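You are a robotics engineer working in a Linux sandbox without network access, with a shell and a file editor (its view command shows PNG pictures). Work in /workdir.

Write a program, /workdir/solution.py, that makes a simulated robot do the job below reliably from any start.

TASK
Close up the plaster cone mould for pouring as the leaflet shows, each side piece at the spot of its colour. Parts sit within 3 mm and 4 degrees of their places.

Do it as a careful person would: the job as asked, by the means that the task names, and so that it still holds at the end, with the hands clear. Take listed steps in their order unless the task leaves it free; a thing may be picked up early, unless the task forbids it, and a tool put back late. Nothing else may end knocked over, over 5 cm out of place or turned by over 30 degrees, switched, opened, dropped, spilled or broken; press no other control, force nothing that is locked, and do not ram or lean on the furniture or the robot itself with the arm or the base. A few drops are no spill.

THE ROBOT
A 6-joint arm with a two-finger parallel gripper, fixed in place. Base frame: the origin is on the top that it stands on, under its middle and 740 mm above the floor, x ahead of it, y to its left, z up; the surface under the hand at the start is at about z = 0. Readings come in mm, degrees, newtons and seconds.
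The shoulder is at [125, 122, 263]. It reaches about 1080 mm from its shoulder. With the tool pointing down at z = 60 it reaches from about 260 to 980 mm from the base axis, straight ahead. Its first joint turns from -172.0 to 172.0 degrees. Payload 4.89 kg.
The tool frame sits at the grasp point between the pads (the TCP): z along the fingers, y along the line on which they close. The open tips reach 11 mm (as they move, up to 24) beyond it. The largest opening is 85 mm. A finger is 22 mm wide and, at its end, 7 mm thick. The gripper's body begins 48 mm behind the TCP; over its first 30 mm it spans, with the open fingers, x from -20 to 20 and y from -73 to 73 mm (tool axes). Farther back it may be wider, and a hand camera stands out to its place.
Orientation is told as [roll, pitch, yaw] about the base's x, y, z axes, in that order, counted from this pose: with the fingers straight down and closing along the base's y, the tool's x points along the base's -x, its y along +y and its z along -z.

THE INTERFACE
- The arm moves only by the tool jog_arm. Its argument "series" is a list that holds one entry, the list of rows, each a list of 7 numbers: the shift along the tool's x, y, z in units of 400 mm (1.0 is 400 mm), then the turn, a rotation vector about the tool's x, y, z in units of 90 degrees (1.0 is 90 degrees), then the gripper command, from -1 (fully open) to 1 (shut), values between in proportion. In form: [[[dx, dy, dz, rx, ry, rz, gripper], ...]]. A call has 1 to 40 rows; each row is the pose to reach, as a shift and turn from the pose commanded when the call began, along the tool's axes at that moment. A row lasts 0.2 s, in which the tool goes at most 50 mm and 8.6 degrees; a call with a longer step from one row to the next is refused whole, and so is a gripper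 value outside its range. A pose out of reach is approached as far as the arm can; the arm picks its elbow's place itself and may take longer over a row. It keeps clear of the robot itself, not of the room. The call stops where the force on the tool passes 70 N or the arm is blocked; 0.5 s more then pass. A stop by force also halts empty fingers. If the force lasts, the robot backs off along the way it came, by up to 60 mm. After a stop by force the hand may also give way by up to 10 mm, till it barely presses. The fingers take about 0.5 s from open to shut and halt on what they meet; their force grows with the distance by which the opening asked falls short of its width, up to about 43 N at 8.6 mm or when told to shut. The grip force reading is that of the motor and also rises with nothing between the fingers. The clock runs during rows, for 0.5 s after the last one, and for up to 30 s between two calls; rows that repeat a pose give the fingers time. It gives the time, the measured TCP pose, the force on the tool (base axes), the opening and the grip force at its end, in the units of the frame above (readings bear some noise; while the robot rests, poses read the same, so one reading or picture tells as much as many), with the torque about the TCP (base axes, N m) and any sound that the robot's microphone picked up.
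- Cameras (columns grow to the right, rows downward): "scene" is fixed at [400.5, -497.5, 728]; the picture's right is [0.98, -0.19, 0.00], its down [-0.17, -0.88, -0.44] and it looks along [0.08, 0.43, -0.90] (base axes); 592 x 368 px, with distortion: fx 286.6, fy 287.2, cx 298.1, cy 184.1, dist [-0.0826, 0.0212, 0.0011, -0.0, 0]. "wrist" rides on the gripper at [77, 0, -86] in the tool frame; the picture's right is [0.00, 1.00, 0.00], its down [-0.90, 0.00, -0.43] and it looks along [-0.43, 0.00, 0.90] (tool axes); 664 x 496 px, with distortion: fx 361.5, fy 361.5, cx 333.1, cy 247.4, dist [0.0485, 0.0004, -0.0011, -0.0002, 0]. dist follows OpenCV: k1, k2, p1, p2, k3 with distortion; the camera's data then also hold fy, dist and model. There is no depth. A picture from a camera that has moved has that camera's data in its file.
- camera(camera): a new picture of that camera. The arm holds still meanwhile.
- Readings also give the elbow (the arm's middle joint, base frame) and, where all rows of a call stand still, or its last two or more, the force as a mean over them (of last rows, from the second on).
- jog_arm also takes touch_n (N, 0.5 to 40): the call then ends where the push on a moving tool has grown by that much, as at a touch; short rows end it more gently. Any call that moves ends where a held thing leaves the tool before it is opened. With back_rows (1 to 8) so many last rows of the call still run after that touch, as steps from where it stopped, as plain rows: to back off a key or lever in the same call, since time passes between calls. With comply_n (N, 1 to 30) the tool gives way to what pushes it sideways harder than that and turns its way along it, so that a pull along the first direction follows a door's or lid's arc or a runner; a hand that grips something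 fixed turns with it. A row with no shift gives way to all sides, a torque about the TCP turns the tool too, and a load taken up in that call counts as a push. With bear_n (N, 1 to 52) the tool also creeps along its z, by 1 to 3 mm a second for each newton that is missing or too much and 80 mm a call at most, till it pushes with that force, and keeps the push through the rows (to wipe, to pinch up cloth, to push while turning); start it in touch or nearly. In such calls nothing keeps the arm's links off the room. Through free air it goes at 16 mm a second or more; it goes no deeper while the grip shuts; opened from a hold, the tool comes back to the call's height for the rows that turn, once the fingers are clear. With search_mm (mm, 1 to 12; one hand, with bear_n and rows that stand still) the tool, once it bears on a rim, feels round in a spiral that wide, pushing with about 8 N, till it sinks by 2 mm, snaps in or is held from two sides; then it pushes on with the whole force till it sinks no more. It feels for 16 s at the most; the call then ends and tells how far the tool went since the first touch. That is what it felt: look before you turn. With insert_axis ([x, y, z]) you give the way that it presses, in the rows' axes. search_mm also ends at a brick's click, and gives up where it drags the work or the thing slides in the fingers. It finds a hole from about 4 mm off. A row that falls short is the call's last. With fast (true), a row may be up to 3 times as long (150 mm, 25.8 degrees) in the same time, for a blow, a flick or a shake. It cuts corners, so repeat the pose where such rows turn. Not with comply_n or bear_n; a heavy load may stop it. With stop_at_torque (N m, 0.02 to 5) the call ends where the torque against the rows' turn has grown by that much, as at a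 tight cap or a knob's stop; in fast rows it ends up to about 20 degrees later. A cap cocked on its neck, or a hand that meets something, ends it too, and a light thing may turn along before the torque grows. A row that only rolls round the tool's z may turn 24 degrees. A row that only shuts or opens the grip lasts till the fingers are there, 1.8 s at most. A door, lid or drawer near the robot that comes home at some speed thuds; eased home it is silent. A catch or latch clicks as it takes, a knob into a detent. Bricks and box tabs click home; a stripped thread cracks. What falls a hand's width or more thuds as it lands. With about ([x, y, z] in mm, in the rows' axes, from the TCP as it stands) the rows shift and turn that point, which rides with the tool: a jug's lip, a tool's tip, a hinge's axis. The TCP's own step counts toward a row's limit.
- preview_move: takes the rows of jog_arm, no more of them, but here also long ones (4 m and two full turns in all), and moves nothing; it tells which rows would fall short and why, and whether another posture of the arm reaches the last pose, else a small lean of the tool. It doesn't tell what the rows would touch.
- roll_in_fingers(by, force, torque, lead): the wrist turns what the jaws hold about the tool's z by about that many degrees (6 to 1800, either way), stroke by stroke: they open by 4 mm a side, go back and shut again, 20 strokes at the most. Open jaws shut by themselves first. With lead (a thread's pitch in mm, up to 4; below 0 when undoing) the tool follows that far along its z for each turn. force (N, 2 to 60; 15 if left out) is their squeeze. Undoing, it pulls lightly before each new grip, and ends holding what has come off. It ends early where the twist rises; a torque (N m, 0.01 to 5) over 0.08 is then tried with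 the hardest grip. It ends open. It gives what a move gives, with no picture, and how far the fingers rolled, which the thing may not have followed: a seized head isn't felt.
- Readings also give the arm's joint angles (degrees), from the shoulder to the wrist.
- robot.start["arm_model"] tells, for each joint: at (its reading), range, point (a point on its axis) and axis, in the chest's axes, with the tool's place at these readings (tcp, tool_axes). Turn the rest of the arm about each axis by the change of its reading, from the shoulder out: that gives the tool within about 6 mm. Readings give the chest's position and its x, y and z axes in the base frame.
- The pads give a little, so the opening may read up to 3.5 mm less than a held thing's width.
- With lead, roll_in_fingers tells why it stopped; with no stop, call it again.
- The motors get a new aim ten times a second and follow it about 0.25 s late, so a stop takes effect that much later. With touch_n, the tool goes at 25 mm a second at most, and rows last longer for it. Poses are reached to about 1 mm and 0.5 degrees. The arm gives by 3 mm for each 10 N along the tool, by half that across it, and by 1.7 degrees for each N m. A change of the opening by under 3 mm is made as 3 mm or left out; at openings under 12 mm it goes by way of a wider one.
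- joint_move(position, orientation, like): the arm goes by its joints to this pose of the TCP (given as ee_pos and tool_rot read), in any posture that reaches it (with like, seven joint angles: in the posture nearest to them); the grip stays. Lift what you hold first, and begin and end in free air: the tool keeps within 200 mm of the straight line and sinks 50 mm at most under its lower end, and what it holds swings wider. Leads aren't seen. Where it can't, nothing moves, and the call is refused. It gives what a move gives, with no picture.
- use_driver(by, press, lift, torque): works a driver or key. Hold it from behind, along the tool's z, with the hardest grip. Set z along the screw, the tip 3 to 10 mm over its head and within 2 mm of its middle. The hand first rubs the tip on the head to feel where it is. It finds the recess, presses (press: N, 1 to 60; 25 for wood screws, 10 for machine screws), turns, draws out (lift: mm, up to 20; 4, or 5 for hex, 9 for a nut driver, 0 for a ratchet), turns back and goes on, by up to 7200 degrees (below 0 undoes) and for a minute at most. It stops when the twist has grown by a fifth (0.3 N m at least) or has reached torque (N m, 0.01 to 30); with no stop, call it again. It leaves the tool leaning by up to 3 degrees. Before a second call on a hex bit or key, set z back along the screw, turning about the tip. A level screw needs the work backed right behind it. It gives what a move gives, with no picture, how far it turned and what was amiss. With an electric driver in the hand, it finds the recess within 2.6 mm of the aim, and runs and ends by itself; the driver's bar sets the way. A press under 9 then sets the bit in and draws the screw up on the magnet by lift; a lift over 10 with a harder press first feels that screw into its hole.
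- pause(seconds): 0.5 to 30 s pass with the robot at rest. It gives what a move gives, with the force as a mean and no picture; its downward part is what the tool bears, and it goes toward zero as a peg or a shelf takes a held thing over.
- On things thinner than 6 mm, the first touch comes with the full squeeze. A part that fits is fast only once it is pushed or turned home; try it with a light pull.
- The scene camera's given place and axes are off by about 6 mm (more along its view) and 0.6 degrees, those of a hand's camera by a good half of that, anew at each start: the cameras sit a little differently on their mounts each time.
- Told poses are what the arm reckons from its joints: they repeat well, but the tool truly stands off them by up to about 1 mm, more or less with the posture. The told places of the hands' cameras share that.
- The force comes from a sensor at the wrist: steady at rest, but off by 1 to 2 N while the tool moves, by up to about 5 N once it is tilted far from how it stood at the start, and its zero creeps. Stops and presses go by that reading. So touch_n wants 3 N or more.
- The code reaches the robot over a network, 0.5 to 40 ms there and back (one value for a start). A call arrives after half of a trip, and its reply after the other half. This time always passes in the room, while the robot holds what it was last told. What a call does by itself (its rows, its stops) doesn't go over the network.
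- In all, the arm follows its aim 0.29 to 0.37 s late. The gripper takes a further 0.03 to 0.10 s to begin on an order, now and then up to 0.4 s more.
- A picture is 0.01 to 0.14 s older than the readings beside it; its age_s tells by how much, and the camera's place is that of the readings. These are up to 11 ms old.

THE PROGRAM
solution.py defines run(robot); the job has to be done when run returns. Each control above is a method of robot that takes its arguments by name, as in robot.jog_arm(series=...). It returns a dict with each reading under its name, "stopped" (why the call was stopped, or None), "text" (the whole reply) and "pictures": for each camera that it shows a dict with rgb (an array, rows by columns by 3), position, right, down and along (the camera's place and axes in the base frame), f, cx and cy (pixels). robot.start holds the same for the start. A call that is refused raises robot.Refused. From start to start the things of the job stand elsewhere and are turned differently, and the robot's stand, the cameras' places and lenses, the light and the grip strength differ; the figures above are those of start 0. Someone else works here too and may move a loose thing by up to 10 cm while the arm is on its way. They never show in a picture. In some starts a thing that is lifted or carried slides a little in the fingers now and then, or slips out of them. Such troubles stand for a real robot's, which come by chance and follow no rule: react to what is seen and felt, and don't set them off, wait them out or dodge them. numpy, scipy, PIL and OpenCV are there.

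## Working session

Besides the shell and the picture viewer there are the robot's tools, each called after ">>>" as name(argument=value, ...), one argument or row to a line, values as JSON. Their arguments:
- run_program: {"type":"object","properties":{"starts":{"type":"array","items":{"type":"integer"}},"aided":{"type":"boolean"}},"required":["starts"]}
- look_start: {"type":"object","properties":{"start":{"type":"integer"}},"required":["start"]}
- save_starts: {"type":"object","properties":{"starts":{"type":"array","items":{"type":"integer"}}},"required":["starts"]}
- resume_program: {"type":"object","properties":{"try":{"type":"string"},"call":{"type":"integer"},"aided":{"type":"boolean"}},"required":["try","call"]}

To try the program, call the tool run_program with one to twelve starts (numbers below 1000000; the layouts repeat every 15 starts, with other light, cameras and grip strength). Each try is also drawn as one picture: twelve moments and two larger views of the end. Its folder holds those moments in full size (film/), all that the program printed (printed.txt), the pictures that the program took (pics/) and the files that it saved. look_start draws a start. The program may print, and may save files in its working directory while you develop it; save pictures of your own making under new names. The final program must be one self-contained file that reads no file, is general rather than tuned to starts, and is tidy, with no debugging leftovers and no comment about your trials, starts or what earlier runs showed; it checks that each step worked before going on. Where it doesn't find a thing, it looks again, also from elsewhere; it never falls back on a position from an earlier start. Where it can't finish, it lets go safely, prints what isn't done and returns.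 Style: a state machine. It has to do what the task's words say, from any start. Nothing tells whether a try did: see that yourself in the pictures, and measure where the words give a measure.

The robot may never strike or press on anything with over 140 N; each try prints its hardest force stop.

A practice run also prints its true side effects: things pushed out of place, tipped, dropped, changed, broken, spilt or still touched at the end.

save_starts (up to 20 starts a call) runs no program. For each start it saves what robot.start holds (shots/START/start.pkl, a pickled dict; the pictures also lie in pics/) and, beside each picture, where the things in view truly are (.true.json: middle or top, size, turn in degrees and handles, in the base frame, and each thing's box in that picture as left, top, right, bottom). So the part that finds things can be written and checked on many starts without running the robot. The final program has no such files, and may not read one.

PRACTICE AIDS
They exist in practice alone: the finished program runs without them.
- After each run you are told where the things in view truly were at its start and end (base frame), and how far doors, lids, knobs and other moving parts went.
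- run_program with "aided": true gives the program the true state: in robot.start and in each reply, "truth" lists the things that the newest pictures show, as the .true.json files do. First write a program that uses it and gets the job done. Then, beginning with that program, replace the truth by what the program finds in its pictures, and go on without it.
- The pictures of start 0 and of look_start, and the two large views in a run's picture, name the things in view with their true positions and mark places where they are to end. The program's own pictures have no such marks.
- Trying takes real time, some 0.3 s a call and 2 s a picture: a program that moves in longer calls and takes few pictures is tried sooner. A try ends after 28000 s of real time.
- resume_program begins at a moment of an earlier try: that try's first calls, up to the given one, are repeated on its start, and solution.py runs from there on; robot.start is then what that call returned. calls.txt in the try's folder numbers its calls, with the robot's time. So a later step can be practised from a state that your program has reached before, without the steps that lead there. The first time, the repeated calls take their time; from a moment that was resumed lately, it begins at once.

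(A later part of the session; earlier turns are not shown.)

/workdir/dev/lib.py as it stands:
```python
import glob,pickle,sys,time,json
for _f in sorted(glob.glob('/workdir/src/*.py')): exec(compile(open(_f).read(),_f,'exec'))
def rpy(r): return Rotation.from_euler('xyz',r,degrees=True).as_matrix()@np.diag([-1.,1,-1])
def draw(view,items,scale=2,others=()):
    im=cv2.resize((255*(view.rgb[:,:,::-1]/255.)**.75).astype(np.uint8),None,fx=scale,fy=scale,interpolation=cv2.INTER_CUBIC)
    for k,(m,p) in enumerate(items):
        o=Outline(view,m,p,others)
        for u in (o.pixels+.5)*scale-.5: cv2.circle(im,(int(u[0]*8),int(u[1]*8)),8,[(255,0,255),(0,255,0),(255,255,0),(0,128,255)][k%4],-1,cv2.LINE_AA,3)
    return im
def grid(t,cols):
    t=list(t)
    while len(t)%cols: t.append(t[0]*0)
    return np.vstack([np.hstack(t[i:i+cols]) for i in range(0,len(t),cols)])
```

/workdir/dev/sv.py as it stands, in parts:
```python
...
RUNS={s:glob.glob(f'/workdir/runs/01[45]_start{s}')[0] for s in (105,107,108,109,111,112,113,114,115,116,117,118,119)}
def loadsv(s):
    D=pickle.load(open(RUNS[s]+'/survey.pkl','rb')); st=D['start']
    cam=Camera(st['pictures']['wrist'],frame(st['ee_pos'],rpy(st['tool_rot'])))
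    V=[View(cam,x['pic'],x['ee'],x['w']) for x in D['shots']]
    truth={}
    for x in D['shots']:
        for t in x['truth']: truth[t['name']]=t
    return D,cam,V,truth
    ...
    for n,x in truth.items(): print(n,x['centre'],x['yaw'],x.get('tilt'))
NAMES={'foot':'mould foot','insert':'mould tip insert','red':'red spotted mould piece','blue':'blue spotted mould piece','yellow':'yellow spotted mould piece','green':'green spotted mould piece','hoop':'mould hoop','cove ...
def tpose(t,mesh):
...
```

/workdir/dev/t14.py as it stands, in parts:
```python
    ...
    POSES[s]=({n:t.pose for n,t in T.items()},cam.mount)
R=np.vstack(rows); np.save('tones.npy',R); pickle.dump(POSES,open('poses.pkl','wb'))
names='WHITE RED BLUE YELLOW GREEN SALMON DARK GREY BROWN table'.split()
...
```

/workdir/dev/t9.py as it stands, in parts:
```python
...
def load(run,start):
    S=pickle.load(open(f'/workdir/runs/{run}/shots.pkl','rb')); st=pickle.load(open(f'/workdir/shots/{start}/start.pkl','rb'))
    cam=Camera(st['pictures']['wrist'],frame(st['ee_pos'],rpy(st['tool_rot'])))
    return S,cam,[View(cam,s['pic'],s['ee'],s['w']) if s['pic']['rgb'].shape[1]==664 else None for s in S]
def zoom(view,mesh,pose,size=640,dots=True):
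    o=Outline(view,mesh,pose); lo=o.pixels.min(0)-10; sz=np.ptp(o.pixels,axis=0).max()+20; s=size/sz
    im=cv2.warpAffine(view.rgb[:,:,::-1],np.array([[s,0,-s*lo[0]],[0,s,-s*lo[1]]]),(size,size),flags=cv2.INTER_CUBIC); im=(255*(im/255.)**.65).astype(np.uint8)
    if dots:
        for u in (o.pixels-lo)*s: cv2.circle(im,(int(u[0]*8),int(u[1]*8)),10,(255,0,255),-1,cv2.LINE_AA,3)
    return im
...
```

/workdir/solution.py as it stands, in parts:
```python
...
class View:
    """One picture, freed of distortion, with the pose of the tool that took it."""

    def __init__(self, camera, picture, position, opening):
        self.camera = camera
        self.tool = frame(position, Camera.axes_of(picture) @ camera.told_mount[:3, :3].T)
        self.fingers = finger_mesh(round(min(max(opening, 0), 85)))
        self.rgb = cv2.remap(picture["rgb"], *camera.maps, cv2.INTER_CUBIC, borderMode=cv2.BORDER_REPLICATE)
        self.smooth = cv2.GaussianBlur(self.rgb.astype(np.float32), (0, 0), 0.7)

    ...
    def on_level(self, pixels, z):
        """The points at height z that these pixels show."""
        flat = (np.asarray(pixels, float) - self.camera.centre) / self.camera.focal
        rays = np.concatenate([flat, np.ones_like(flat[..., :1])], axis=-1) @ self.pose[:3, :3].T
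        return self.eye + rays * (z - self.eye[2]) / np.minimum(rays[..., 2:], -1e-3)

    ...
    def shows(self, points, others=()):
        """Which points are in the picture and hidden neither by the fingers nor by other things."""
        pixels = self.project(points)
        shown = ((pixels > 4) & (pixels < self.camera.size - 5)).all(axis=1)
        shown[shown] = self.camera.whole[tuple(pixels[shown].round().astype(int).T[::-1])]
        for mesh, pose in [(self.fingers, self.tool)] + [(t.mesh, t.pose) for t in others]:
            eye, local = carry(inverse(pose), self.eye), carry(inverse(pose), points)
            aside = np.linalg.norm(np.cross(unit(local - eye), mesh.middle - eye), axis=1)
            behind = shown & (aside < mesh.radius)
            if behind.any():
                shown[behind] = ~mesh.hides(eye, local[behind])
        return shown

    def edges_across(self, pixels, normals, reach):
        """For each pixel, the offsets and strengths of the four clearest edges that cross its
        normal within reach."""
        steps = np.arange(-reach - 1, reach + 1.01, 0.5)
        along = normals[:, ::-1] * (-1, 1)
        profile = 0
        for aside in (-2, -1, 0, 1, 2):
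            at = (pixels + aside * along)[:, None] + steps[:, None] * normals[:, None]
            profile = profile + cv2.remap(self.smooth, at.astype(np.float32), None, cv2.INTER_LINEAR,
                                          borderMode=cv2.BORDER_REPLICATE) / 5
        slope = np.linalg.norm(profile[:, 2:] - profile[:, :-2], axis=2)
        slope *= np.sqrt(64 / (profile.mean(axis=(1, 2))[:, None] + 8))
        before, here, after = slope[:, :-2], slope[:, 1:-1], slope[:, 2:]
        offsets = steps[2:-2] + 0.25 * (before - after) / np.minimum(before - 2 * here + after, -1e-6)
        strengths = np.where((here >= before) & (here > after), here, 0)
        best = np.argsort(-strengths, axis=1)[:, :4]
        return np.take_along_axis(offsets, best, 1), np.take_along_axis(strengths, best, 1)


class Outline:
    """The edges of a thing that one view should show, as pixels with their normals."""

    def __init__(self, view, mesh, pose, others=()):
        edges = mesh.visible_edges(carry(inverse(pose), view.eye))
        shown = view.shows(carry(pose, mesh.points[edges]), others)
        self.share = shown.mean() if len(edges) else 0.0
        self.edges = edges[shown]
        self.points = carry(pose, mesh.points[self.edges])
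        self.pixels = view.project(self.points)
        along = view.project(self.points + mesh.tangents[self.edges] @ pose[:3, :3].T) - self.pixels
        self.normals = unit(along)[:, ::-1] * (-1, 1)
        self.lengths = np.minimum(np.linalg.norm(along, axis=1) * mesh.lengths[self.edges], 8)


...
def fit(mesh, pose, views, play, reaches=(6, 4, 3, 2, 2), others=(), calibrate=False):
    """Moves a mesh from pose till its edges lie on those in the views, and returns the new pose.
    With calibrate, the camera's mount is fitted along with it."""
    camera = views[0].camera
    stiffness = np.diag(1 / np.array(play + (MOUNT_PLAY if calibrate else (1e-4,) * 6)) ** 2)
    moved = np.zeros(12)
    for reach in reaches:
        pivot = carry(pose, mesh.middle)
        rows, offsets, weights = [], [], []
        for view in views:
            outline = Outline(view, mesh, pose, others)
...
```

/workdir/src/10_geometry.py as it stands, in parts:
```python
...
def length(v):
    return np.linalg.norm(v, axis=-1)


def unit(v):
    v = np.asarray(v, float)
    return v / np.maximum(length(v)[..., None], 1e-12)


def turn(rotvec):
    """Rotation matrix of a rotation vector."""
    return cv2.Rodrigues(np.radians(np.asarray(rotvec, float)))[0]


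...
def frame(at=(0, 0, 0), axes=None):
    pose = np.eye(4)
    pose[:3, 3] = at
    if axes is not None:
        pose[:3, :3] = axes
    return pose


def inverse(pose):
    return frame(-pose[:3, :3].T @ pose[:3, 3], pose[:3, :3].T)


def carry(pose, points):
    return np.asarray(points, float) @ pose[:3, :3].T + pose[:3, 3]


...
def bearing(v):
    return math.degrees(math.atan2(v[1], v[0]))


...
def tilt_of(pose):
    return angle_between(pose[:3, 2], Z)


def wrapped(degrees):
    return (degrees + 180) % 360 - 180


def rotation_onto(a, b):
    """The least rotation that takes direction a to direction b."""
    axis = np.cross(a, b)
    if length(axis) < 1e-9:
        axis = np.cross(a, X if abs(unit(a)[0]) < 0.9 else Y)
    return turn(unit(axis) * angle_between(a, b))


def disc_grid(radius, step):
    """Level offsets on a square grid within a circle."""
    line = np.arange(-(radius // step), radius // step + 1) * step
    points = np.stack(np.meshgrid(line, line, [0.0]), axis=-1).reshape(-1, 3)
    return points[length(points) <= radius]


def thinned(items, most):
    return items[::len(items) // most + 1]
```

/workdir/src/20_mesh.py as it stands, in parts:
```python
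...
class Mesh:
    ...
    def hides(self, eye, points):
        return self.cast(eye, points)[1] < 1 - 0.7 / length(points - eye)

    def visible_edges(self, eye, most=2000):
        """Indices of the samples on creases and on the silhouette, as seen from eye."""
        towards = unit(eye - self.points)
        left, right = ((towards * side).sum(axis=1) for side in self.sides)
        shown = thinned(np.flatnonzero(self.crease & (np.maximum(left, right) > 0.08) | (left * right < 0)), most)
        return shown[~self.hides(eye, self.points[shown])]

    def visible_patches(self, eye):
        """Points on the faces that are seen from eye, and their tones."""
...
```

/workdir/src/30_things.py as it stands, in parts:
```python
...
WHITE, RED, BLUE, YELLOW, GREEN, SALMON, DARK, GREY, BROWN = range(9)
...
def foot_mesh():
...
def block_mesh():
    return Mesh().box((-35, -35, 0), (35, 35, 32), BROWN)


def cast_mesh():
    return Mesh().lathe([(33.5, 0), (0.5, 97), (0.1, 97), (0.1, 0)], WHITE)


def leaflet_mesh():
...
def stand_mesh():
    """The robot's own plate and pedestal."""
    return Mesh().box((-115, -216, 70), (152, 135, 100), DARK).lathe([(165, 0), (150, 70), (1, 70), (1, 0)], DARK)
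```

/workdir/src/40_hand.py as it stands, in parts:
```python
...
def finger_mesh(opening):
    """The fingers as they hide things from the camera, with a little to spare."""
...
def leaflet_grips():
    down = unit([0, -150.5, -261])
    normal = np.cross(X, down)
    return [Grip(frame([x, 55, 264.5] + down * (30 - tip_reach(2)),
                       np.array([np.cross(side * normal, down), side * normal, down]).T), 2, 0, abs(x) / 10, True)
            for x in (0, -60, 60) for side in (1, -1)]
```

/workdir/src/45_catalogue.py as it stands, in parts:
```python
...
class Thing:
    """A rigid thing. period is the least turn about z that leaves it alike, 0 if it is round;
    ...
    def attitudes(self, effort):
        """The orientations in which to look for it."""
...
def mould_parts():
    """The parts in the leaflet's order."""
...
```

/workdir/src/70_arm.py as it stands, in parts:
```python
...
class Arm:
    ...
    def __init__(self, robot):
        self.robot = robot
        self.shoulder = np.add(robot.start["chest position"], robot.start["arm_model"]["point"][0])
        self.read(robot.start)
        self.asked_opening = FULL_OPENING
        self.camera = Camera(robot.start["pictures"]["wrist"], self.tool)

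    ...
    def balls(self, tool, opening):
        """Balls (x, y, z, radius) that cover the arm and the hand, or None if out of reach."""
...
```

View /workdir/dev/img/z.png

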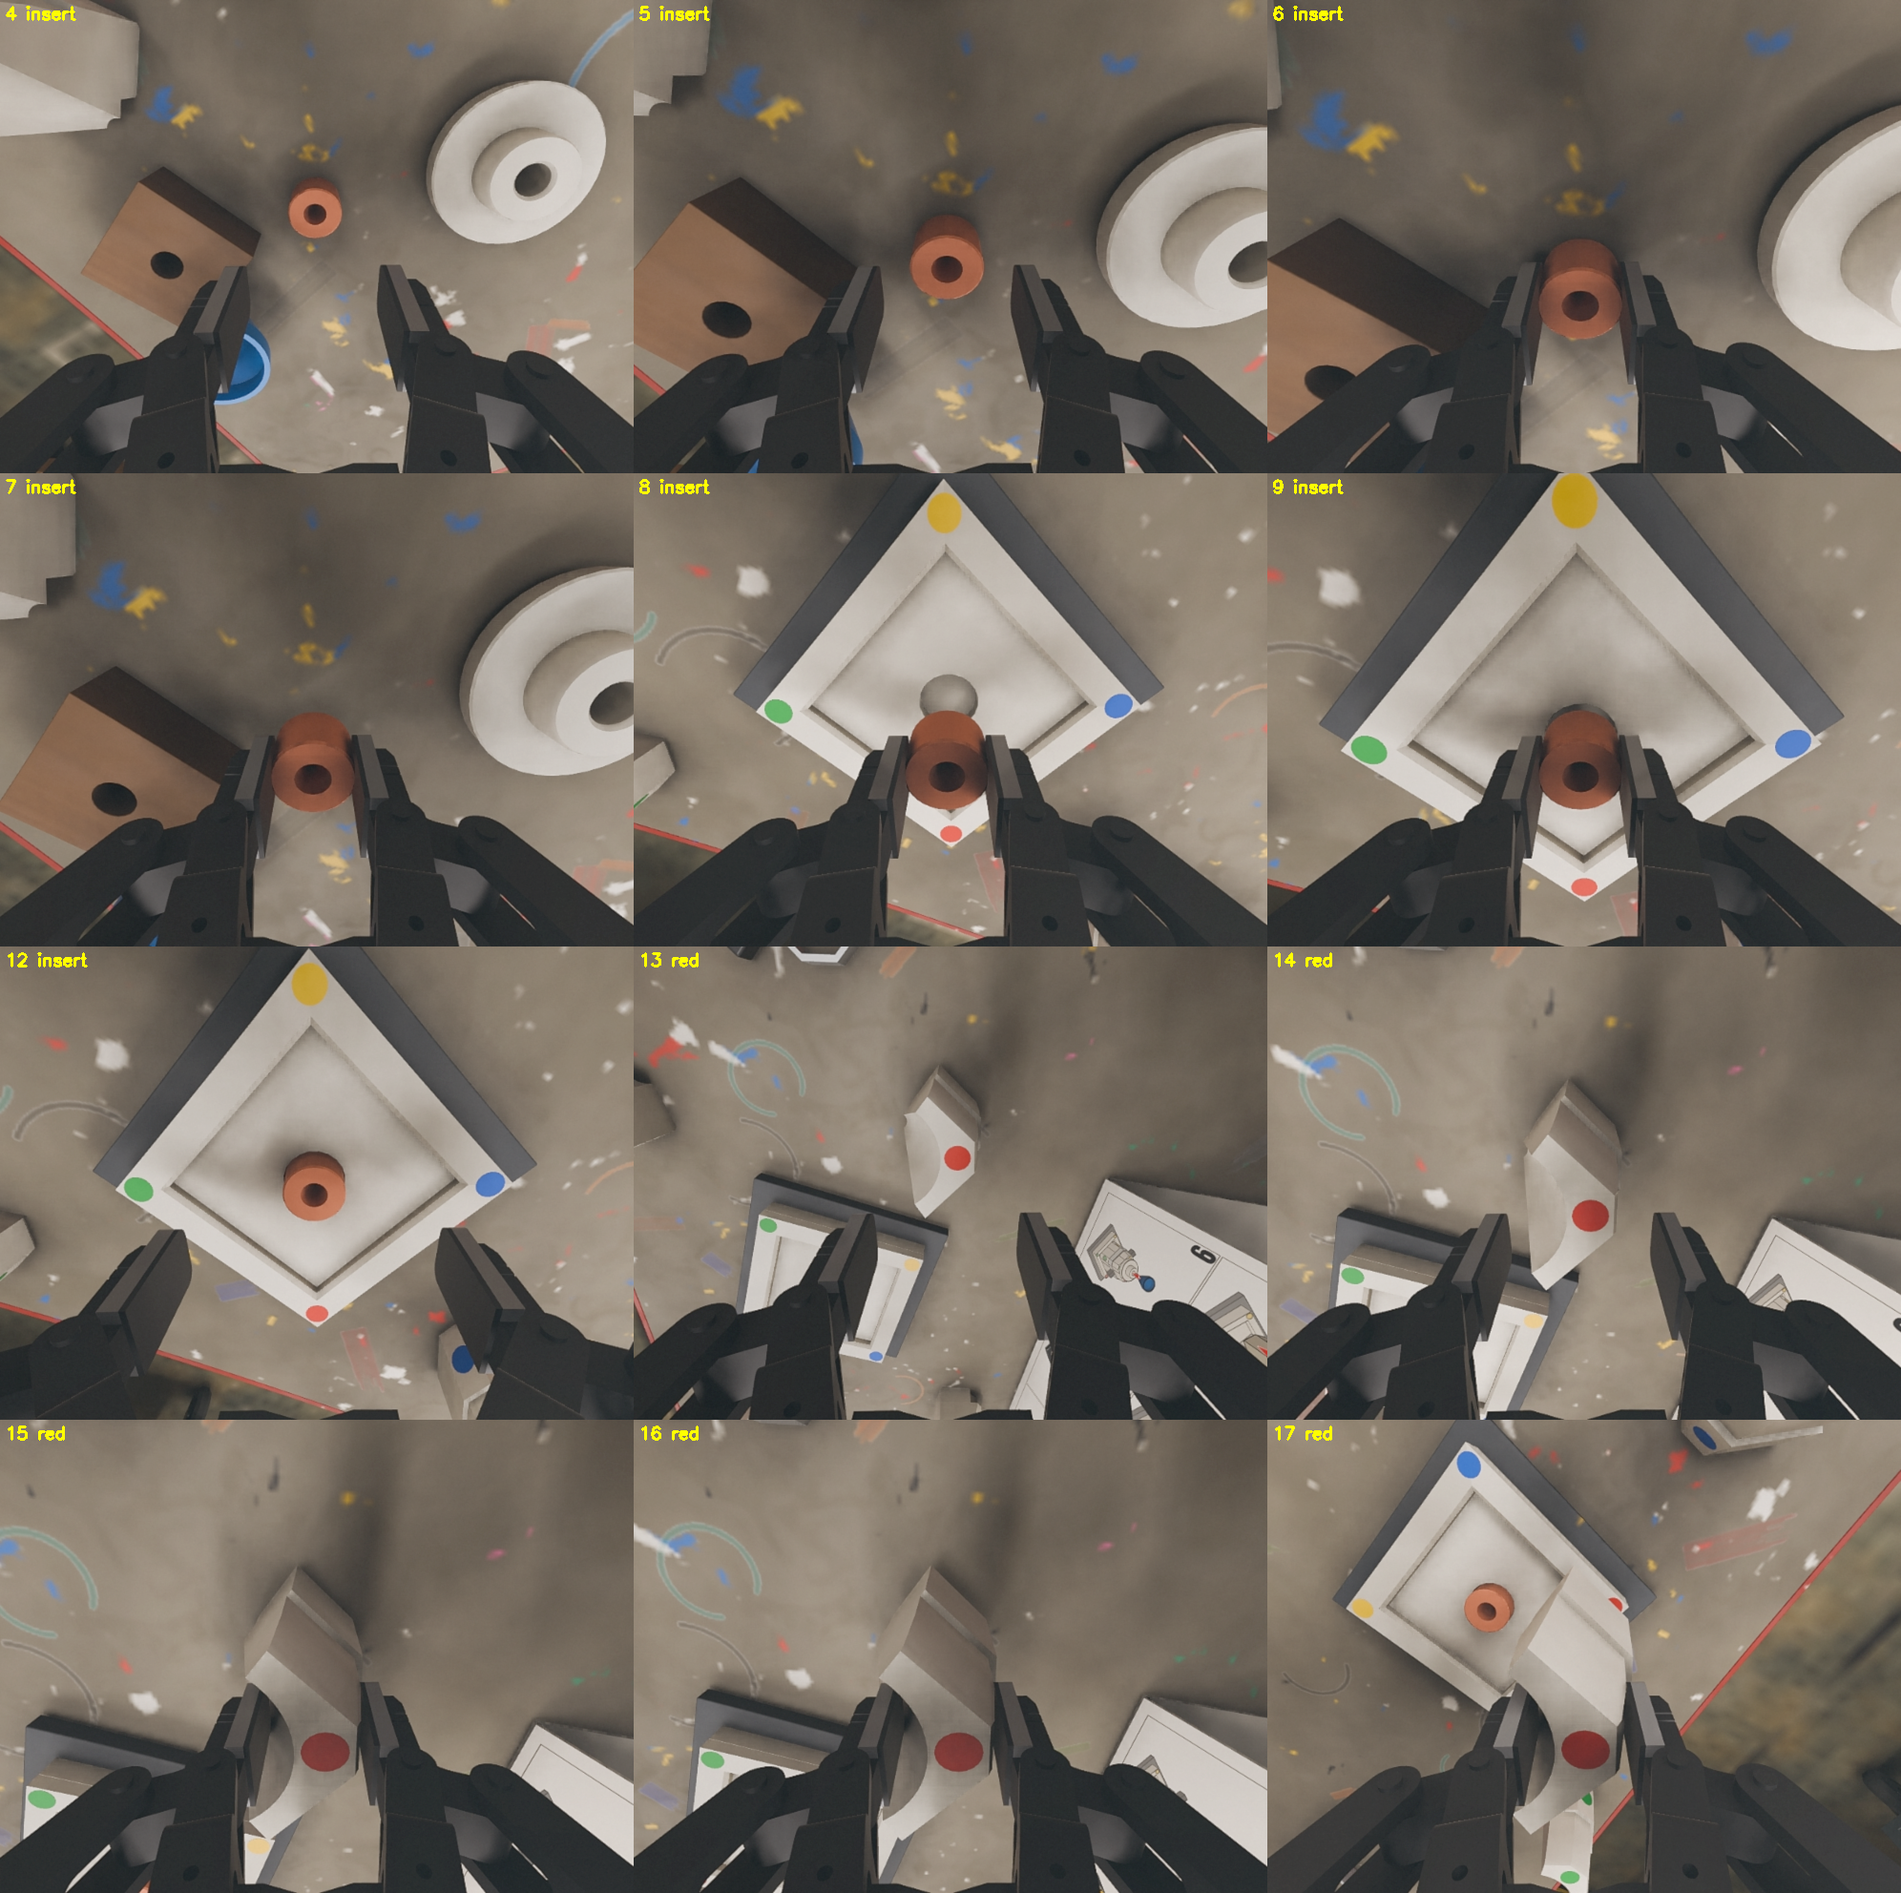

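```bash
cd /workdir && cat > src/50_view.py <<'EOF'

# ---------------------------------------------------------------- pictures

ANY = (-9, 9)
TONE_RANGES = {                                     # hue, saturation and lightness, against white
    WHITE: ((-180, 180), (0, 0.1), (-0.5, 9)), GREY: ((-180, 180), (0, 0.075), (-1.7, 9)),
    DARK: ((-180, 180), (0, 0.15), (-9, -0.85)), RED: ((-10, 17), (0.62, 9), ANY),
    BLUE: ((-170, -130), (0.35, 9), ANY), YELLOW: ((40, 60), (0.3, 9), ANY), GREEN: ((90, 160), (0.3, 9), ANY),
    SALMON: ((8, 25), (0.38, 1.3), ANY), BROWN: ((15, 32), (0.33, 0.8), (-9, -0.55))}
NEUTRAL_TONES = (WHITE, GREY, DARK)
EDGE_WAYS = 8


class Camera:
    """The wrist camera: its lens, its white, and where it sits on the tool."""

    def __init__(self, picture, tool):
        self.focal = np.array([picture["f"], picture.get("fy", picture["f"])])
        self.centre = np.array([picture["cx"], picture["cy"]])
        self.size = np.array(picture["rgb"].shape[1::-1])
        matrix = np.array([[self.focal[0], 0, self.centre[0]], [0, self.focal[1], self.centre[1]], [0, 0, 1]])
        self.maps = cv2.initUndistortRectifyMap(matrix, np.array(picture.get("dist", np.zeros(5)), float), None,
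                                                matrix, tuple(map(int, self.size)), cv2.CV_32FC1)
        self.whole = np.all([(m >= 1) & (m <= n - 2) for m, n in zip(self.maps, self.size)], axis=0)
        self.told_mount = inverse(tool) @ frame(picture["position"], self.axes_of(picture))
        self.mount = self.told_mount.copy()
        self.white = np.zeros(3)

    @staticmethod
    def axes_of(picture):
        return Rotation.from_matrix(np.array([picture["right"], picture["down"], picture["along"]]).T).as_matrix()

    def learn_white(self, rgb):
        lightness = rgb.min(axis=2)
        white = np.median(rgb[lightness >= np.percentile(lightness, 98.5)], axis=0)
        if white.min() > self.white.min():
            self.white = white


class View:
    """One picture, freed of distortion, with the pose of the tool that took it."""

    def __init__(self, camera, picture, position, opening):
        self.camera = camera
        self.tool = frame(position, Camera.axes_of(picture) @ camera.told_mount[:3, :3].T)
        self.fingers = finger_mesh(round(min(max(opening, 0), 85)))
        self.rgb = cv2.remap(picture["rgb"], *camera.maps, cv2.INTER_CUBIC, borderMode=cv2.BORDER_REPLICATE)
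        self.smooth = cv2.GaussianBlur(self.rgb.astype(np.float32), (0, 0), 0.7)
        camera.learn_white(self.smooth)

    @property
    def pose(self):
        return self.tool @ self.camera.mount

    @property
    def eye(self):
        return self.pose[:3, 3]

    def project(self, points):
        local = carry(inverse(self.pose), points)
        return local[..., :2] / np.maximum(local[..., 2:], 1) * self.camera.focal + self.camera.centre

    def on_level(self, pixels, z):
        """The points at height z that these pixels show."""
        flat = (np.asarray(pixels, float) - self.camera.centre) / self.camera.focal
        rays = np.concatenate([flat, np.ones_like(flat[..., :1])], axis=-1) @ self.pose[:3, :3].T
        return self.eye + rays * (z - self.eye[2]) / np.minimum(rays[..., 2:], -1e-3)

    def pixel_size(self, point):
        return max(carry(inverse(self.pose), point)[2], 1) / self.camera.focal[0]

    def index(self, points):
        """Rows and columns of the pixels that show points, held within the picture."""
        pixels = np.clip(self.project(points) + 0.5, 0, self.camera.size - 1).astype(int)
        return pixels[..., 1], pixels[..., 0]

    def shows(self, points, others=()):
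        """Which points are in the picture and hidden neither by the fingers nor by other things."""
        pixels = self.project(points)
        shown = ((pixels > 4) & (pixels < self.camera.size - 5)).all(axis=1) & self.camera.whole[self.index(points)]
        for mesh, pose in [(self.fingers, self.tool)] + [(t.mesh, t.pose) for t in others]:
            eye, local = carry(inverse(pose), self.eye), carry(inverse(pose), points)
            behind = shown & (length(np.cross(unit(local - eye), mesh.middle - eye)) < mesh.radius)
            if behind.any():
                shown[behind] = ~mesh.hides(eye, local[behind])
        return shown

    def silhouette(self, mesh, pose):
        mask = np.zeros(self.rgb.shape[:2], np.uint8)
        triangles = carry(pose, mesh.triangles)
        triangles = triangles[((triangles - self.eye) @ self.pose[:3, 2] > 10).all(axis=1)]
        for corners in self.project(triangles).round().astype(np.int32):
            cv2.fillConvexPoly(mask, corners, 1)
        return mask > 0

    @functools.cached_property
    def unhidden(self):
        """The pixels that show the room rather than the fingers or nothing."""
        mask = self.camera.whole & ~self.silhouette(self.fingers, self.tool)
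        return ndimage.binary_erosion(mask, iterations=2)

    @functools.cached_property
    def tones(self):
        """For each tone, the pixels that have it."""
        red, green, blue = np.log((cv2.GaussianBlur(self.smooth, (0, 0), 0.8) + 4) / (self.camera.white + 4)).T
        chroma = (red - (green + blue) / 2 + 0.866j * (green - blue)).T
        measures = np.angle(chroma, deg=True), np.abs(chroma), (red + green + blue).T / 3
        return np.array([np.all([(low <= m) & (m <= high) for m, (low, high) in zip(measures, TONE_RANGES[tone])],
                                axis=0) & self.unhidden for tone in sorted(TONE_RANGES)])

    @functools.cached_property
    def signs(self):
        """Maps of how near each pixel is to an edge of each way, and then to each tone."""
        lightness = np.sqrt(64 / (self.smooth.mean(axis=2, keepdims=True) + 8))
        slopes = sum(cv2.Sobel(self.smooth, cv2.CV_32F, *order) * factor
                     for order, factor in (((1, 0), 1), ((0, 1), 1j))) * lightness / 8
        doubled = (slopes ** 2).sum(axis=2)
        strength = np.abs(doubled) / (np.abs(doubled) + 4 ** 2)
        maps = [strength * np.maximum(np.cos(np.angle(doubled) - 2 * math.pi * k / EDGE_WAYS), 0) ** 3
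                for k in range(EDGE_WAYS)]
        maps = [cv2.dilate(m.astype(np.float32), np.ones((3, 3))) for m in maps] + list(self.tones)
        return np.array([np.where(self.unhidden, cv2.GaussianBlur(m.astype(np.float32), (0, 0), 1.3), 0.25)
                         for m in maps], np.float32)

    def edges_across(self, pixels, normals, reach):
        """For each pixel, the offsets and strengths of the four clearest edges that cross its
        normal within reach."""
        steps = np.arange(-reach - 1, reach + 1.01, 0.5)
        along = normals[:, ::-1] * (-1, 1)
        profile = 0
        for aside in (-2, -1, 0, 1, 2):
            at = (pixels + aside * along)[:, None] + steps[:, None] * normals[:, None]
            profile = profile + cv2.remap(self.smooth, at.astype(np.float32), None, cv2.INTER_LINEAR,
                                          borderMode=cv2.BORDER_REPLICATE) / 5
        slope = length(profile[:, 2:] - profile[:, :-2]) * np.sqrt(64 / (profile.mean(axis=(1, 2))[:, None] + 8))
        before, here, after = slope[:, :-2], slope[:, 1:-1], slope[:, 2:]
        offsets = steps[2:-2] + 0.25 * (before - after) / np.minimum(before - 2 * here + after, -1e-6)
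        strengths = np.where((here >= before) & (here > after), here, 0)
        best = np.argsort(-strengths, axis=1)[:, :4]
        return np.take_along_axis(offsets, best, 1), np.take_along_axis(strengths, best, 1)


class Outline:
    """The edges of a thing that one view should show, as pixels with their normals."""

    def __init__(self, view, mesh, pose, others=()):
        edges = mesh.visible_edges(carry(inverse(pose), view.eye))
        shown = view.shows(carry(pose, mesh.points[edges]), others)
        self.share = shown.mean() if len(edges) else 0.0
        self.edges = edges[shown]
        self.points = carry(pose, mesh.points[self.edges])
        self.pixels = view.project(self.points)
        along = view.project(self.points + mesh.tangents[self.edges] @ pose[:3, :3].T) - self.pixels
        self.normals = unit(along)[:, ::-1] * (-1, 1)
        self.lengths = np.minimum(length(along) * mesh.lengths[self.edges], 8)

EOF
cat > src/55_fit.py <<'EOF'

# ---------------------------------------------------------------- fitting shapes to pictures

ON_TABLE = (30, 30, 0.6, 0.15, 0.15, 30)            # how free a pose is: mm along, degrees about x, y, z
LOOSE = (6, 6, 6, 8, 8, 8)
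MOUNT_PLAY = (4, 4, 4, 0.5, 0.5, 0.5)
NEAR, FAR = (4, 3, 2, 2), (10, 8, 6, 4, 3, 2, 2)    # how far a fit reaches for edges, round by round, in pixels
Match = collections.namedtuple("Match", "score share pose")


def fit(mesh, pose, views, play, reaches, others=(), calibrate=False):
    """Moves a mesh from pose till its edges lie on those in the views, and returns the new pose.
    With calibrate, the camera's mount is fitted along with it."""
    camera = views[0].camera
    stiffness = np.diag(1 / np.array(play + (MOUNT_PLAY if calibrate else (1e-4,) * 6)) ** 2)
    moved = np.zeros(12)
    for reach in reaches:
        pivot = carry(pose, mesh.middle)
        rows, offsets, weights = [], [], []
        for view in views:
            outline = Outline(view, mesh, pose, others)
            if len(outline.edges) < 5:
                continue
            offset, strength = view.edges_across(outline.pixels, outline.normals, reach)
            local = carry(inverse(view.pose), outline.points)
            across = outline.normals * camera.focal / local[:, 2:]
            pull = np.c_[across, -(across * local[:, :2]).sum(axis=1) / local[:, 2]]
            pull_base = pull @ view.pose[:3, :3].T
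            rows.append(np.c_[pull_base, np.radians(np.cross(outline.points - pivot, pull_base)),
                              -pull, -np.radians(np.cross(local, pull))])
            offsets.append(offset)
            weights.append(outline.lengths[:, None] / 4 * strength ** 2 / (strength ** 2 + 8 ** 2))
        if not rows:
            break
        rows, offsets, weights = map(np.vstack, (rows, offsets, weights))
        step = np.zeros(12)
        for width in np.geomspace(0.6, 0.2, 8) * reach:
            errors = offsets - (rows @ step)[:, None]
            trust = weights / (1 + (errors / width) ** 2) ** 2
            chosen = trust.argmax(axis=1)[:, None]
            trust, target = (np.take_along_axis(a, chosen, 1)[:, 0] for a in (trust, offsets))
            step = np.linalg.solve(rows.T @ (rows * trust[:, None]) + stiffness,
                                   rows.T @ (trust * target) - stiffness @ moved)
        moved += step
        pose = frame(pivot + step[:3], turn(step[3:6])) @ frame(-pivot) @ pose
        if calibrate:
            camera.mount = camera.mount @ frame(step[6:9], turn(step[9:]))
    return pose


def match(mesh, pose, view, others=()):
    """Scores a pose by the part of its expected edges that the view does show, less where a colour
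    is amiss. share tells how much of the mesh is in sight."""
    outline = Outline(view, mesh, pose, others)
    if len(outline.edges) < 10:
        return Match(0.0, 0.0, pose)
    offset, strength = view.edges_across(outline.pixels, outline.normals, 2)
    found = (strength ** 2 / (strength ** 2 + 4 ** 2) * (np.abs(offset) < 1)).max(axis=1)
    points, tones = mesh.visible_patches(carry(inverse(pose), view.eye))
    shown = view.shows(carry(pose, points), others)
    points, tones = carry(pose, points[shown]), tones[shown]
    fits = view.tones[(tones, *view.index(points))]
    colours = [fits[tones == tone].mean() for tone in set(tones) - set(NEUTRAL_TONES) if (tones == tone).sum() > 12]
    colouring = min(1.0, 0.3 + 2 * np.mean(colours)) if colours else 1.0
    return Match(np.average(found, weights=outline.lengths) * colouring, outline.share, pose)


def stands_on_table(pose):
    return tilt_of(pose) < 2.5 and abs(pose[2, 3]) < 4


def levelled(mesh, pose):
    """The nearest pose upright on the table."""
    axes = rotation_onto(pose[:3, 2], Z) @ pose[:3, :3]
    return frame((carry(pose, mesh.middle) - axes @ mesh.middle) * (1, 1, 0), axes)


def refit(mesh, pose, views, reaches, others=()):
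    """Fits a resting thing, held to the table if it stands there, and matches it to the last view."""
    if stands_on_table(pose):
        pose = fit(mesh, levelled(mesh, pose), views, ON_TABLE, reaches, others)
    else:
        pose = fit(mesh, pose, views, LOOSE, reaches, others)
    return match(mesh, pose, views[-1], others)


def best_shift(mesh, poses, view):
    """Of poses that differ by small shifts alone, the one whose edges and tones the view bears
    out best, with its score."""
    pose = poses[len(poses) // 2]
    eye = carry(inverse(pose), view.eye)
    edges = mesh.visible_edges(eye, 130)
    points = carry(pose, mesh.points[edges])
    along = view.project(points + mesh.tangents[edges] @ pose[:3, :3].T) - view.project(points)
    ways = np.round(np.arctan2(along[:, 0], -along[:, 1]) / math.pi * EDGE_WAYS).astype(int) % EDGE_WAYS
    weights = length(along) * mesh.lengths[edges]
    samples = [(points, ways, 2 * weights / weights.sum())]
    patches, tones = mesh.visible_patches(eye)
    for tone in set(tones):
        points = carry(pose, thinned(patches[tones == tone], 10))
        samples.append((points, np.full(len(points), EDGE_WAYS + tone), np.full(len(points), 0.05)))
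    points, signs, weights = map(np.concatenate, zip(*samples))
    shifts = poses[:, None, :3, 3] - pose[:3, 3]
    scores = view.signs[(signs, *view.index(points + shifts))] @ weights / weights.sum()
    return scores.max(), poses[scores.argmax()]

EOF
cat > src/60_world.py <<'EOF'

# ---------------------------------------------------------------- what is known of the table

FOUND, DOUBTFUL = 0.55, 0.42                        # scores above which a match holds, below which it fails


class Relief:
    """The heights of things over the table, on a grid."""
    CELL, HALF = 3.0, 1200

    def __init__(self, things):
        heights = np.zeros((round(2 * self.HALF / self.CELL),) * 2, np.float32)
        for thing in things:
            points = carry(thing.pose, thing.mesh.surface)
            np.maximum.at(heights, self.index(points), points[:, 2])
        self.heights = cv2.morphologyEx(heights, cv2.MORPH_CLOSE, np.ones((3, 3)))
        self.narrowed = cv2.erode(self.heights, np.ones((3, 3)))

    def index(self, points):
        cells = np.clip(points[..., :2] + self.HALF, 0, 2 * self.HALF - self.CELL) / self.CELL
        return cells[..., 0].astype(int), cells[..., 1].astype(int)

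    @functools.cached_property
    def widened(self):
        layers = [self.heights]
        for k in range(30):
            shape = cv2.MORPH_RECT if k % 2 else cv2.MORPH_CROSS
            layers.append(cv2.dilate(layers[-1], cv2.getStructuringElement(shape, (3, 3))))
        return np.array(layers)

    def highest(self, points, within):
        """The greatest height within a distance of each point."""
        layer = np.minimum(np.round(np.divide(within, self.CELL)), len(self.widened) - 1).astype(int)
        return self.widened[(layer, *self.index(points))]

    def rested(self, mesh, axes, middles):
        """The poses in which a mesh, so turned, comes to rest with its middle over these places."""
        points = np.vstack([thinned(mesh.corners, 40), thinned(mesh.surface, 40)]) @ axes.T
        poses = np.repeat(frame(axes=axes)[None], len(middles), axis=0)
        poses[:, :2, 3] = (middles - axes @ mesh.middle)[:, :2]
        under = self.narrowed[self.index(points + poses[:, None, :3, 3])] - points[:, 2]
        poses[:, 2, 3] = np.maximum(under.max(axis=1), -(mesh.corners @ axes[2]).min())
        return poses


class World:
    """The things with their poses; finds them in views and tells distances to them."""

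    def __init__(self):
        self.stand = Thing("robot's stand", stand_mesh(), 360, {}, spacing=5)
        self.stand.put(frame())
        self.leaflet = Thing("leaflet", leaflet_mesh(), 360, {}, leaflet_grips(), spacing=4)
        self.foot = Thing("foot", foot_mesh(), 360, {WHITE: 8000})
        self.parts = mould_parts()
        self.clutter = [Thing("block", block_mesh(), 90, {BROWN: 2000}),
                        *(Thing("plaster cone", cast_mesh(), 0, {WHITE: 800}) for _ in range(2))]
        self.things = [self.stand, self.leaflet, self.foot, *self.parts, *self.clutter]
        self.footings = [np.zeros(2)]

    @property
    def mould(self):
        return [self.foot] + [part for part in self.parts if part.seated]

    def besides(self, *excepted):
        return [t for t in self.things if t.pose is not None and t not in excepted]

    def screens(self, thing=None):
        """The things that may hide this one."""
        return [t for t in self.besides(thing) if t.sure]

    def put(self, thing, pose):
        if thing is self.foot:
            for part in self.mould[1:]:
                part.put(pose @ inverse(thing.pose) @ part.pose)
        thing.put(pose)

    def clearance(self, balls, things):
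        """The least gap between balls (x, y, z, radius) and things, up to 40."""
        gap = 40.0
        for thing in things:
            near = balls[length(balls[:, :3] - thing.middle) < thing.mesh.radius + balls[:, 3] + gap]
            if len(near):
                distances = thing.mesh.tree.query(carry(inverse(thing.pose), near[:, :3]),
                                                  distance_upper_bound=near[:, 3].max() + max(gap, 0))[0]
                gap = min(gap, (distances - near[:, 3]).min())
        return gap

    def outside(self):
        """A function that tells how far points lie outside the part of the table on which things
        have been seen to stand."""
        sides = ConvexHull(self.footings, qhull_options="QJ").equations
        return lambda points: (points[..., :2] @ sides[:, :2].T + sides[:, 2]).max(axis=-1)

    def seeds(self, thing, view):
        """The pixels in the middle of those patches of a thing's tones that nothing else explains."""
        for tone, least in thing.cues.items():
            mask = view.tones[tone].copy()
            for other in self.screens(thing) if tone in NEUTRAL_TONES else [self.leaflet] * self.leaflet.sure:
                mask &= cv2.dilate(view.silhouette(other.mesh, other.pose).astype(np.uint8), np.ones((5, 5))) == 0
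            mask = cv2.morphologyEx(mask.astype(np.uint8), cv2.MORPH_CLOSE, np.ones((3, 3)))
            _, _, stats, middles = cv2.connectedComponentsWithStats(mask)
            for area, pixel in zip(stats[1:, cv2.CC_STAT_AREA], middles[1:]):
                point = view.on_level(pixel, thing.mesh.middle[2])
                scale = view.pixel_size(point)
                if scale < 2.2 and least < area * scale ** 2 < 5 * thing.mesh.radius ** 2:
                    yield pixel

    def search(self, thing, view, effort, hints=()):
        """The best match for a thing anywhere in a view, also round the points given as hints."""
        others, mesh = self.screens(thing), thing.mesh
        relief = Relief([t for t in others if t not in (self.stand, self.leaflet)])
        offsets = disc_grid(min(mesh.radius, 50), 3.5)
        trials = []
        for pixel in [*self.seeds(thing, view), *map(view.project, hints)]:
            for axes in thing.attitudes(effort):
                middle = view.on_level(pixel, mesh.middle[2])
                middle = view.on_level(pixel, carry(relief.rested(mesh, axes, middle[None])[0], mesh.middle)[2])
                trials.append(best_shift(mesh, relief.rested(mesh, axes, middle + offsets), view))
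        trials.sort(key=lambda trial: -trial[0])
        matches = [refit(mesh, pose, [view], (6, 5, 4, 3, 2, 2), others) for _, pose in trials[:(5, 10, 25)[effort]]]
        return max((m for m in matches if m.share > 0.6), key=lambda m: m.score, default=Match(0, 0, None))

    def find(self, thing, view, effort=0, hints=()):
        """Searches a view and notes the thing's pose if it is there."""
        best = self.search(thing, view, effort, hints)
        if best.score > FOUND:
            self.put(thing, best.pose)
            if stands_on_table(best.pose):
                self.footings.append(thing.middle[:2])
        return best.score > FOUND

    def find_leaflet(self, views):
        """Takes each straight side of a large white patch in turn for the board's top or bottom edge."""
        mesh, poses = self.leaflet.mesh, []
        for view in views:
            for outline in cv2.findContours(view.tones[WHITE].astype(np.uint8), cv2.RETR_EXTERNAL,
                                            cv2.CHAIN_APPROX_SIMPLE)[0]:
                if cv2.contourArea(outline) < 3000:
                    continue
                corners = cv2.approxPolyDP(cv2.convexHull(outline), 2, True)[:, 0]
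                for side, (y, z) in itertools.product(zip(corners, np.roll(corners, -1, axis=0)),
                                                      ((55, 264.5), (-96.5, 4))):
                    a, b = view.on_level(side, z)
                    for (end, other), x in itertools.product(((a, b), (b, a)), (-210, 210)):
                        axes = turn(Z * bearing((end - other) * x))
                        if 100 < length(a - b) < 450:
                            poses.append(frame(end - axes @ [x, y, z], axes))

        def support(pose):
            return sum((m.score - 0.25) * m.share for m in (match(mesh, pose, view) for view in views))

        def rough_support(pose):
            return sum(best_shift(mesh, pose[None], view)[0] for view in views)

        poses = [fit(mesh, pose, views, ON_TABLE, FAR) for pose in sorted(poses, key=rough_support)[-6:]]
        best = max(poses, key=support, default=None)
        if best is not None and support(best) > 0.2:
            self.leaflet.put(best)
        return self.leaflet.sure

    def review(self, view, *excepted):
        """Checks the things that a view shows well, and looks for those that aren't where they were."""
        for thing in self.besides(self.stand, self.leaflet, *self.mould[1:], *excepted):
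            if not thing.sure or view.pixel_size(thing.middle) > 1.8:
                continue
            seen = match(thing.mesh, thing.pose, view, self.screens(thing))
            if seen.share > 0.7 and seen.score < FOUND:
                seen = refit(thing.mesh, thing.pose, [view], FAR, self.screens(thing))
                if seen.score > FOUND:
                    self.put(thing, seen.pose)
                elif seen.score < DOUBTFUL:
                    thing.sure = False
                    self.find(thing, view)

EOF
cat > dev/t16.py <<'EOF'
from sv import *
POSES=pickle.load(open('poses.pkl','rb'))
short={'foot':'foot','tip insert':'insert','red piece':'red','blue piece':'blue','yellow piece':'yellow','green piece':'green','hoop':'hoop','cover':'cover','funnel':'funnel','block':'block'}
for s in [int(a) for a in sys.argv[1:]] or RUNS:
    D,cam,V,truth=loadsv(s); t0=time.time(); W=World(); t1=time.time()
    ok=W.find_leaflet(V[:4]); t2=time.time()
    tr=[t for x in D['shots'] for t in x['truth'] if t['name']=='leaflet'][0]
    print(s,f'init {t1-t0:.1f} leaflet',ok,(W.leaflet.pose[:2,3]-tr['centre'][:2]).round(1) if ok else '',round(bearing(W.leaflet.pose[:3,0])-tr['yaw'],1) if ok else '',f'{t2-t1:.1f}s')
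    if ok: W.leaflet.put(fit(W.leaflet.mesh,W.leaflet.pose,V[4:],ON_TABLE,(20,15)+FAR))
    log=[]
    for i,v in enumerate(V[4:]):
        for t in [W.foot]+W.parts+W.clutter:
            if t.sure: continue
            b=W.search(t,v,0)
            if b.score>.35:
                P=POSES[s][0].get(short.get(t.name)); e=length(carry(b.pose,t.mesh.middle)-carry(P,t.mesh.middle)) if P is not None else -1
                a=abs(wrapped(bearing(b.pose[:3,0])-bearing(P[:3,0]))) if t.period==360 else 0
                log.append(f"{t.name[:6]}@{i}:{b.score:.2f}"+(f"!!({e:.0f},{a:.0f})" if e>7 or a>5 else ''))
            if b.score>FOUND: W.put(t,b.pose)
    print('   ',' '.join(log),'MISSING',[t.name for t in W.things if not t.sure],f'{time.time()-t2:.1f}s')
EOF
cd dev && python t16.py
```

```text
105 init 0.5 leaflet True [5.7 2.1] 0.0 1.7s
    tip in@0:0.88 blue p@0:0.84 yellow@0:0.77 cover@0:0.74 funnel@0:0.54 block@0:0.86 plaste@0:0.98 plaste@0:0.97 red pi@1:0.77 green @1:0.80 funnel@1:0.80 foot@2:0.79 hoop@3:0.84 MISSING [] 21.3s
107 init 0.5 leaflet True [-3.2  4.6] 0.1 1.4s
    foot@0:0.70 tip in@0:0.80 blue p@0:0.72 yellow@0:0.87 cover@0:0.64 funnel@0:0.79!!(7,0) block@0:0.85 plaste@0:0.97 plaste@0:0.94 red pi@1:0.79 green @1:0.78 hoop@1:0.66 MISSING [] 18.5s
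108 init 0.5 leaflet True [1.1 0.4] -0.0 1.4s
    tip in@0:0.87 yellow@0:0.87 cover@0:0.77 block@0:0.87 plaste@0:0.98 plaste@0:0.98 foot@1:0.78 red pi@1:0.53!!(177,80) blue p@1:0.85 green @1:0.74 funnel@1:0.86 red pi@3:0.86 hoop@3:0.80 MISSING [] 26.5s
109 init 0.5 leaflet True [2.6 3.1] -0.4 1.7s
    blue p@0:0.86 yellow@0:0.70 cover@0:0.68 funnel@0:0.87 block@0:0.86 plaste@0:0.92 foot@1:0.66 tip in@1:0.88 green @1:0.89 red pi@3:0.76 hoop@3:0.85 plaste@4:0.40 plaste@5:0.97 MISSING [] 24.7s
111 init 0.5 leaflet True [-2.   2.2] -0.3 1.8s
    tip in@0:0.91!!(8,0) blue p@0:0.86 yellow@0:0.75!!(8,1) cover@0:0.71 funnel@0:0.83 block@0:0.91 plaste@0:0.60 foot@1:0.65 green @2:0.40!!(276,17) red pi@3:0.83 green @3:0.81 hoop@3:0.88 plaste@5:0.96 MISSING [] 26.9s
112 init 0.5 leaflet True [-1.5 -0.2] -1.0 1.4s
    blue p@0:0.84 cover@0:0.80 funnel@0:0.84 block@0:0.90 plaste@0:0.98 plaste@0:0.95 foot@1:0.72 tip in@1:0.94 yellow@1:0.90 green @1:0.86 red pi@2:0.79 hoop@3:0.82 MISSING [] 25.2s
113 init 0.5 leaflet True [ 5.7 -1. ] 0.4 1.6s
    blue p@0:0.86 cover@0:0.72 funnel@0:0.90 block@0:0.91 plaste@0:0.95 plaste@0:0.82 foot@1:0.65 tip in@1:0.85 yellow@1:0.83 green @1:0.73 red pi@3:0.81 hoop@3:0.82 MISSING [] 27.8s
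114 init 0.6 leaflet True [3.8 2.5] -0.1 1.5s
    blue p@0:0.83!!(9,0) yellow@0:0.67!!(8,0) green @0:0.49!!(297,106) cover@0:0.62 funnel@0:0.89!!(10,0) block@0:0.72!!(8,0) plaste@0:0.70 plaste@0:0.67 foot@1:0.46!!(8,0) tip in@1:0.86!!(8,0) red pi@1:0.68!!(10,1) green @1:0.78!!(9,0) foot@2:0.47!!(7,0) hoop@3:0.76!!(8,0) MISSING ['foot'] 26.0s
115 init 0.5 leaflet True [-2.2 -1.7] -0.2 1.5s
    tip in@0:0.87 red pi@0:0.43!!(532,56) blue p@0:0.75 yellow@0:0.83 green @0:0.77 hoop@0:0.39!!(422,0) cover@0:0.66 funnel@0:0.77 block@0:0.73!!(26,0) plaste@0:0.66 foot@1:0.56 red pi@1:0.77 hoop@3:0.74 plaste@5:0.96 MISSING [] 23.5s
116 init 0.4 leaflet True [2.4 1.5] 0.7 1.2s
    tip in@0:0.96 blue p@0:0.38!!(201,159) yellow@0:0.76 cover@0:0.66 funnel@0:0.87 block@0:0.73 plaste@0:0.70 plaste@0:0.63 foot@1:0.52 blue p@1:0.85 foot@2:0.71 red pi@2:0.65 green @3:0.92 hoop@3:0.79 MISSING [] 21.5s
117 init 0.4 leaflet True [0.  0.4] 0.2 1.2s
    blue p@0:0.73 yellow@0:0.79 cover@0:0.61 funnel@0:0.82 block@0:0.86 plaste@0:0.93 foot@1:0.49 tip in@1:0.88 green @1:0.82 foot@2:0.56 red pi@2:0.82 hoop@3:0.75 plaste@4:0.39 plaste@5:0.95 MISSING [] 17.7s
118 init 0.4 leaflet True [-2.4  1.4] 1.0 1.0s
    tip in@0:0.84 blue p@0:0.79 yellow@0:0.76 cover@0:0.71 block@0:0.86 plaste@0:0.97 foot@1:0.64 green @1:0.85 red pi@2:0.74 hoop@3:0.87 plaste@5:0.96 MISSING ['funnel'] 16.5s
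119 init 0.4 leaflet True [-4.4  0.1] -0.2 1.0s
    blue p@0:0.82 yellow@0:0.80 cover@0:0.71 funnel@0:0.85 block@0:0.86 plaste@0:0.98 plaste@0:0.98 foot@1:0.63 tip in@1:0.86 red pi@1:0.76 green @1:0.82 hoop@3:0.82 MISSING [] 15.7s
```

```bash
cd /workdir/dev && cat > t17.py <<'EOF'
from sv import *
import t9
out=[]
for s,vi,name in ((108,1,'red piece'),(114,0,'green piece'),(115,0,'block'),(114,1,'foot'),(115,0,'red piece'),(115,0,'hoop')):
    D,cam,V,truth=loadsv(s); W=World(); W.find_leaflet(V[:4]); W.leaflet.put(fit(W.leaflet.mesh,W.leaflet.pose,V[4:],ON_TABLE,(20,15)+FAR))
    t=[t for t in W.things if t.name==name][0]; b=W.search(t,V[4+vi],0); print(b.score,b.share)
    out.append(t9.zoom(V[4+vi],t.mesh,b.pose,500))
cv2.imwrite('img/z.png',grid(out,3))
EOF
python t17.py
```

```text
0.5287122135127522 0.6805194805194805
0.20028001769030734 1.0
0.8340615146205596 1.0
0.4556377486029497 1.0
0.42920252112391455 0.8360655737704918
0.39083759037618354 0.6228668941979523
```

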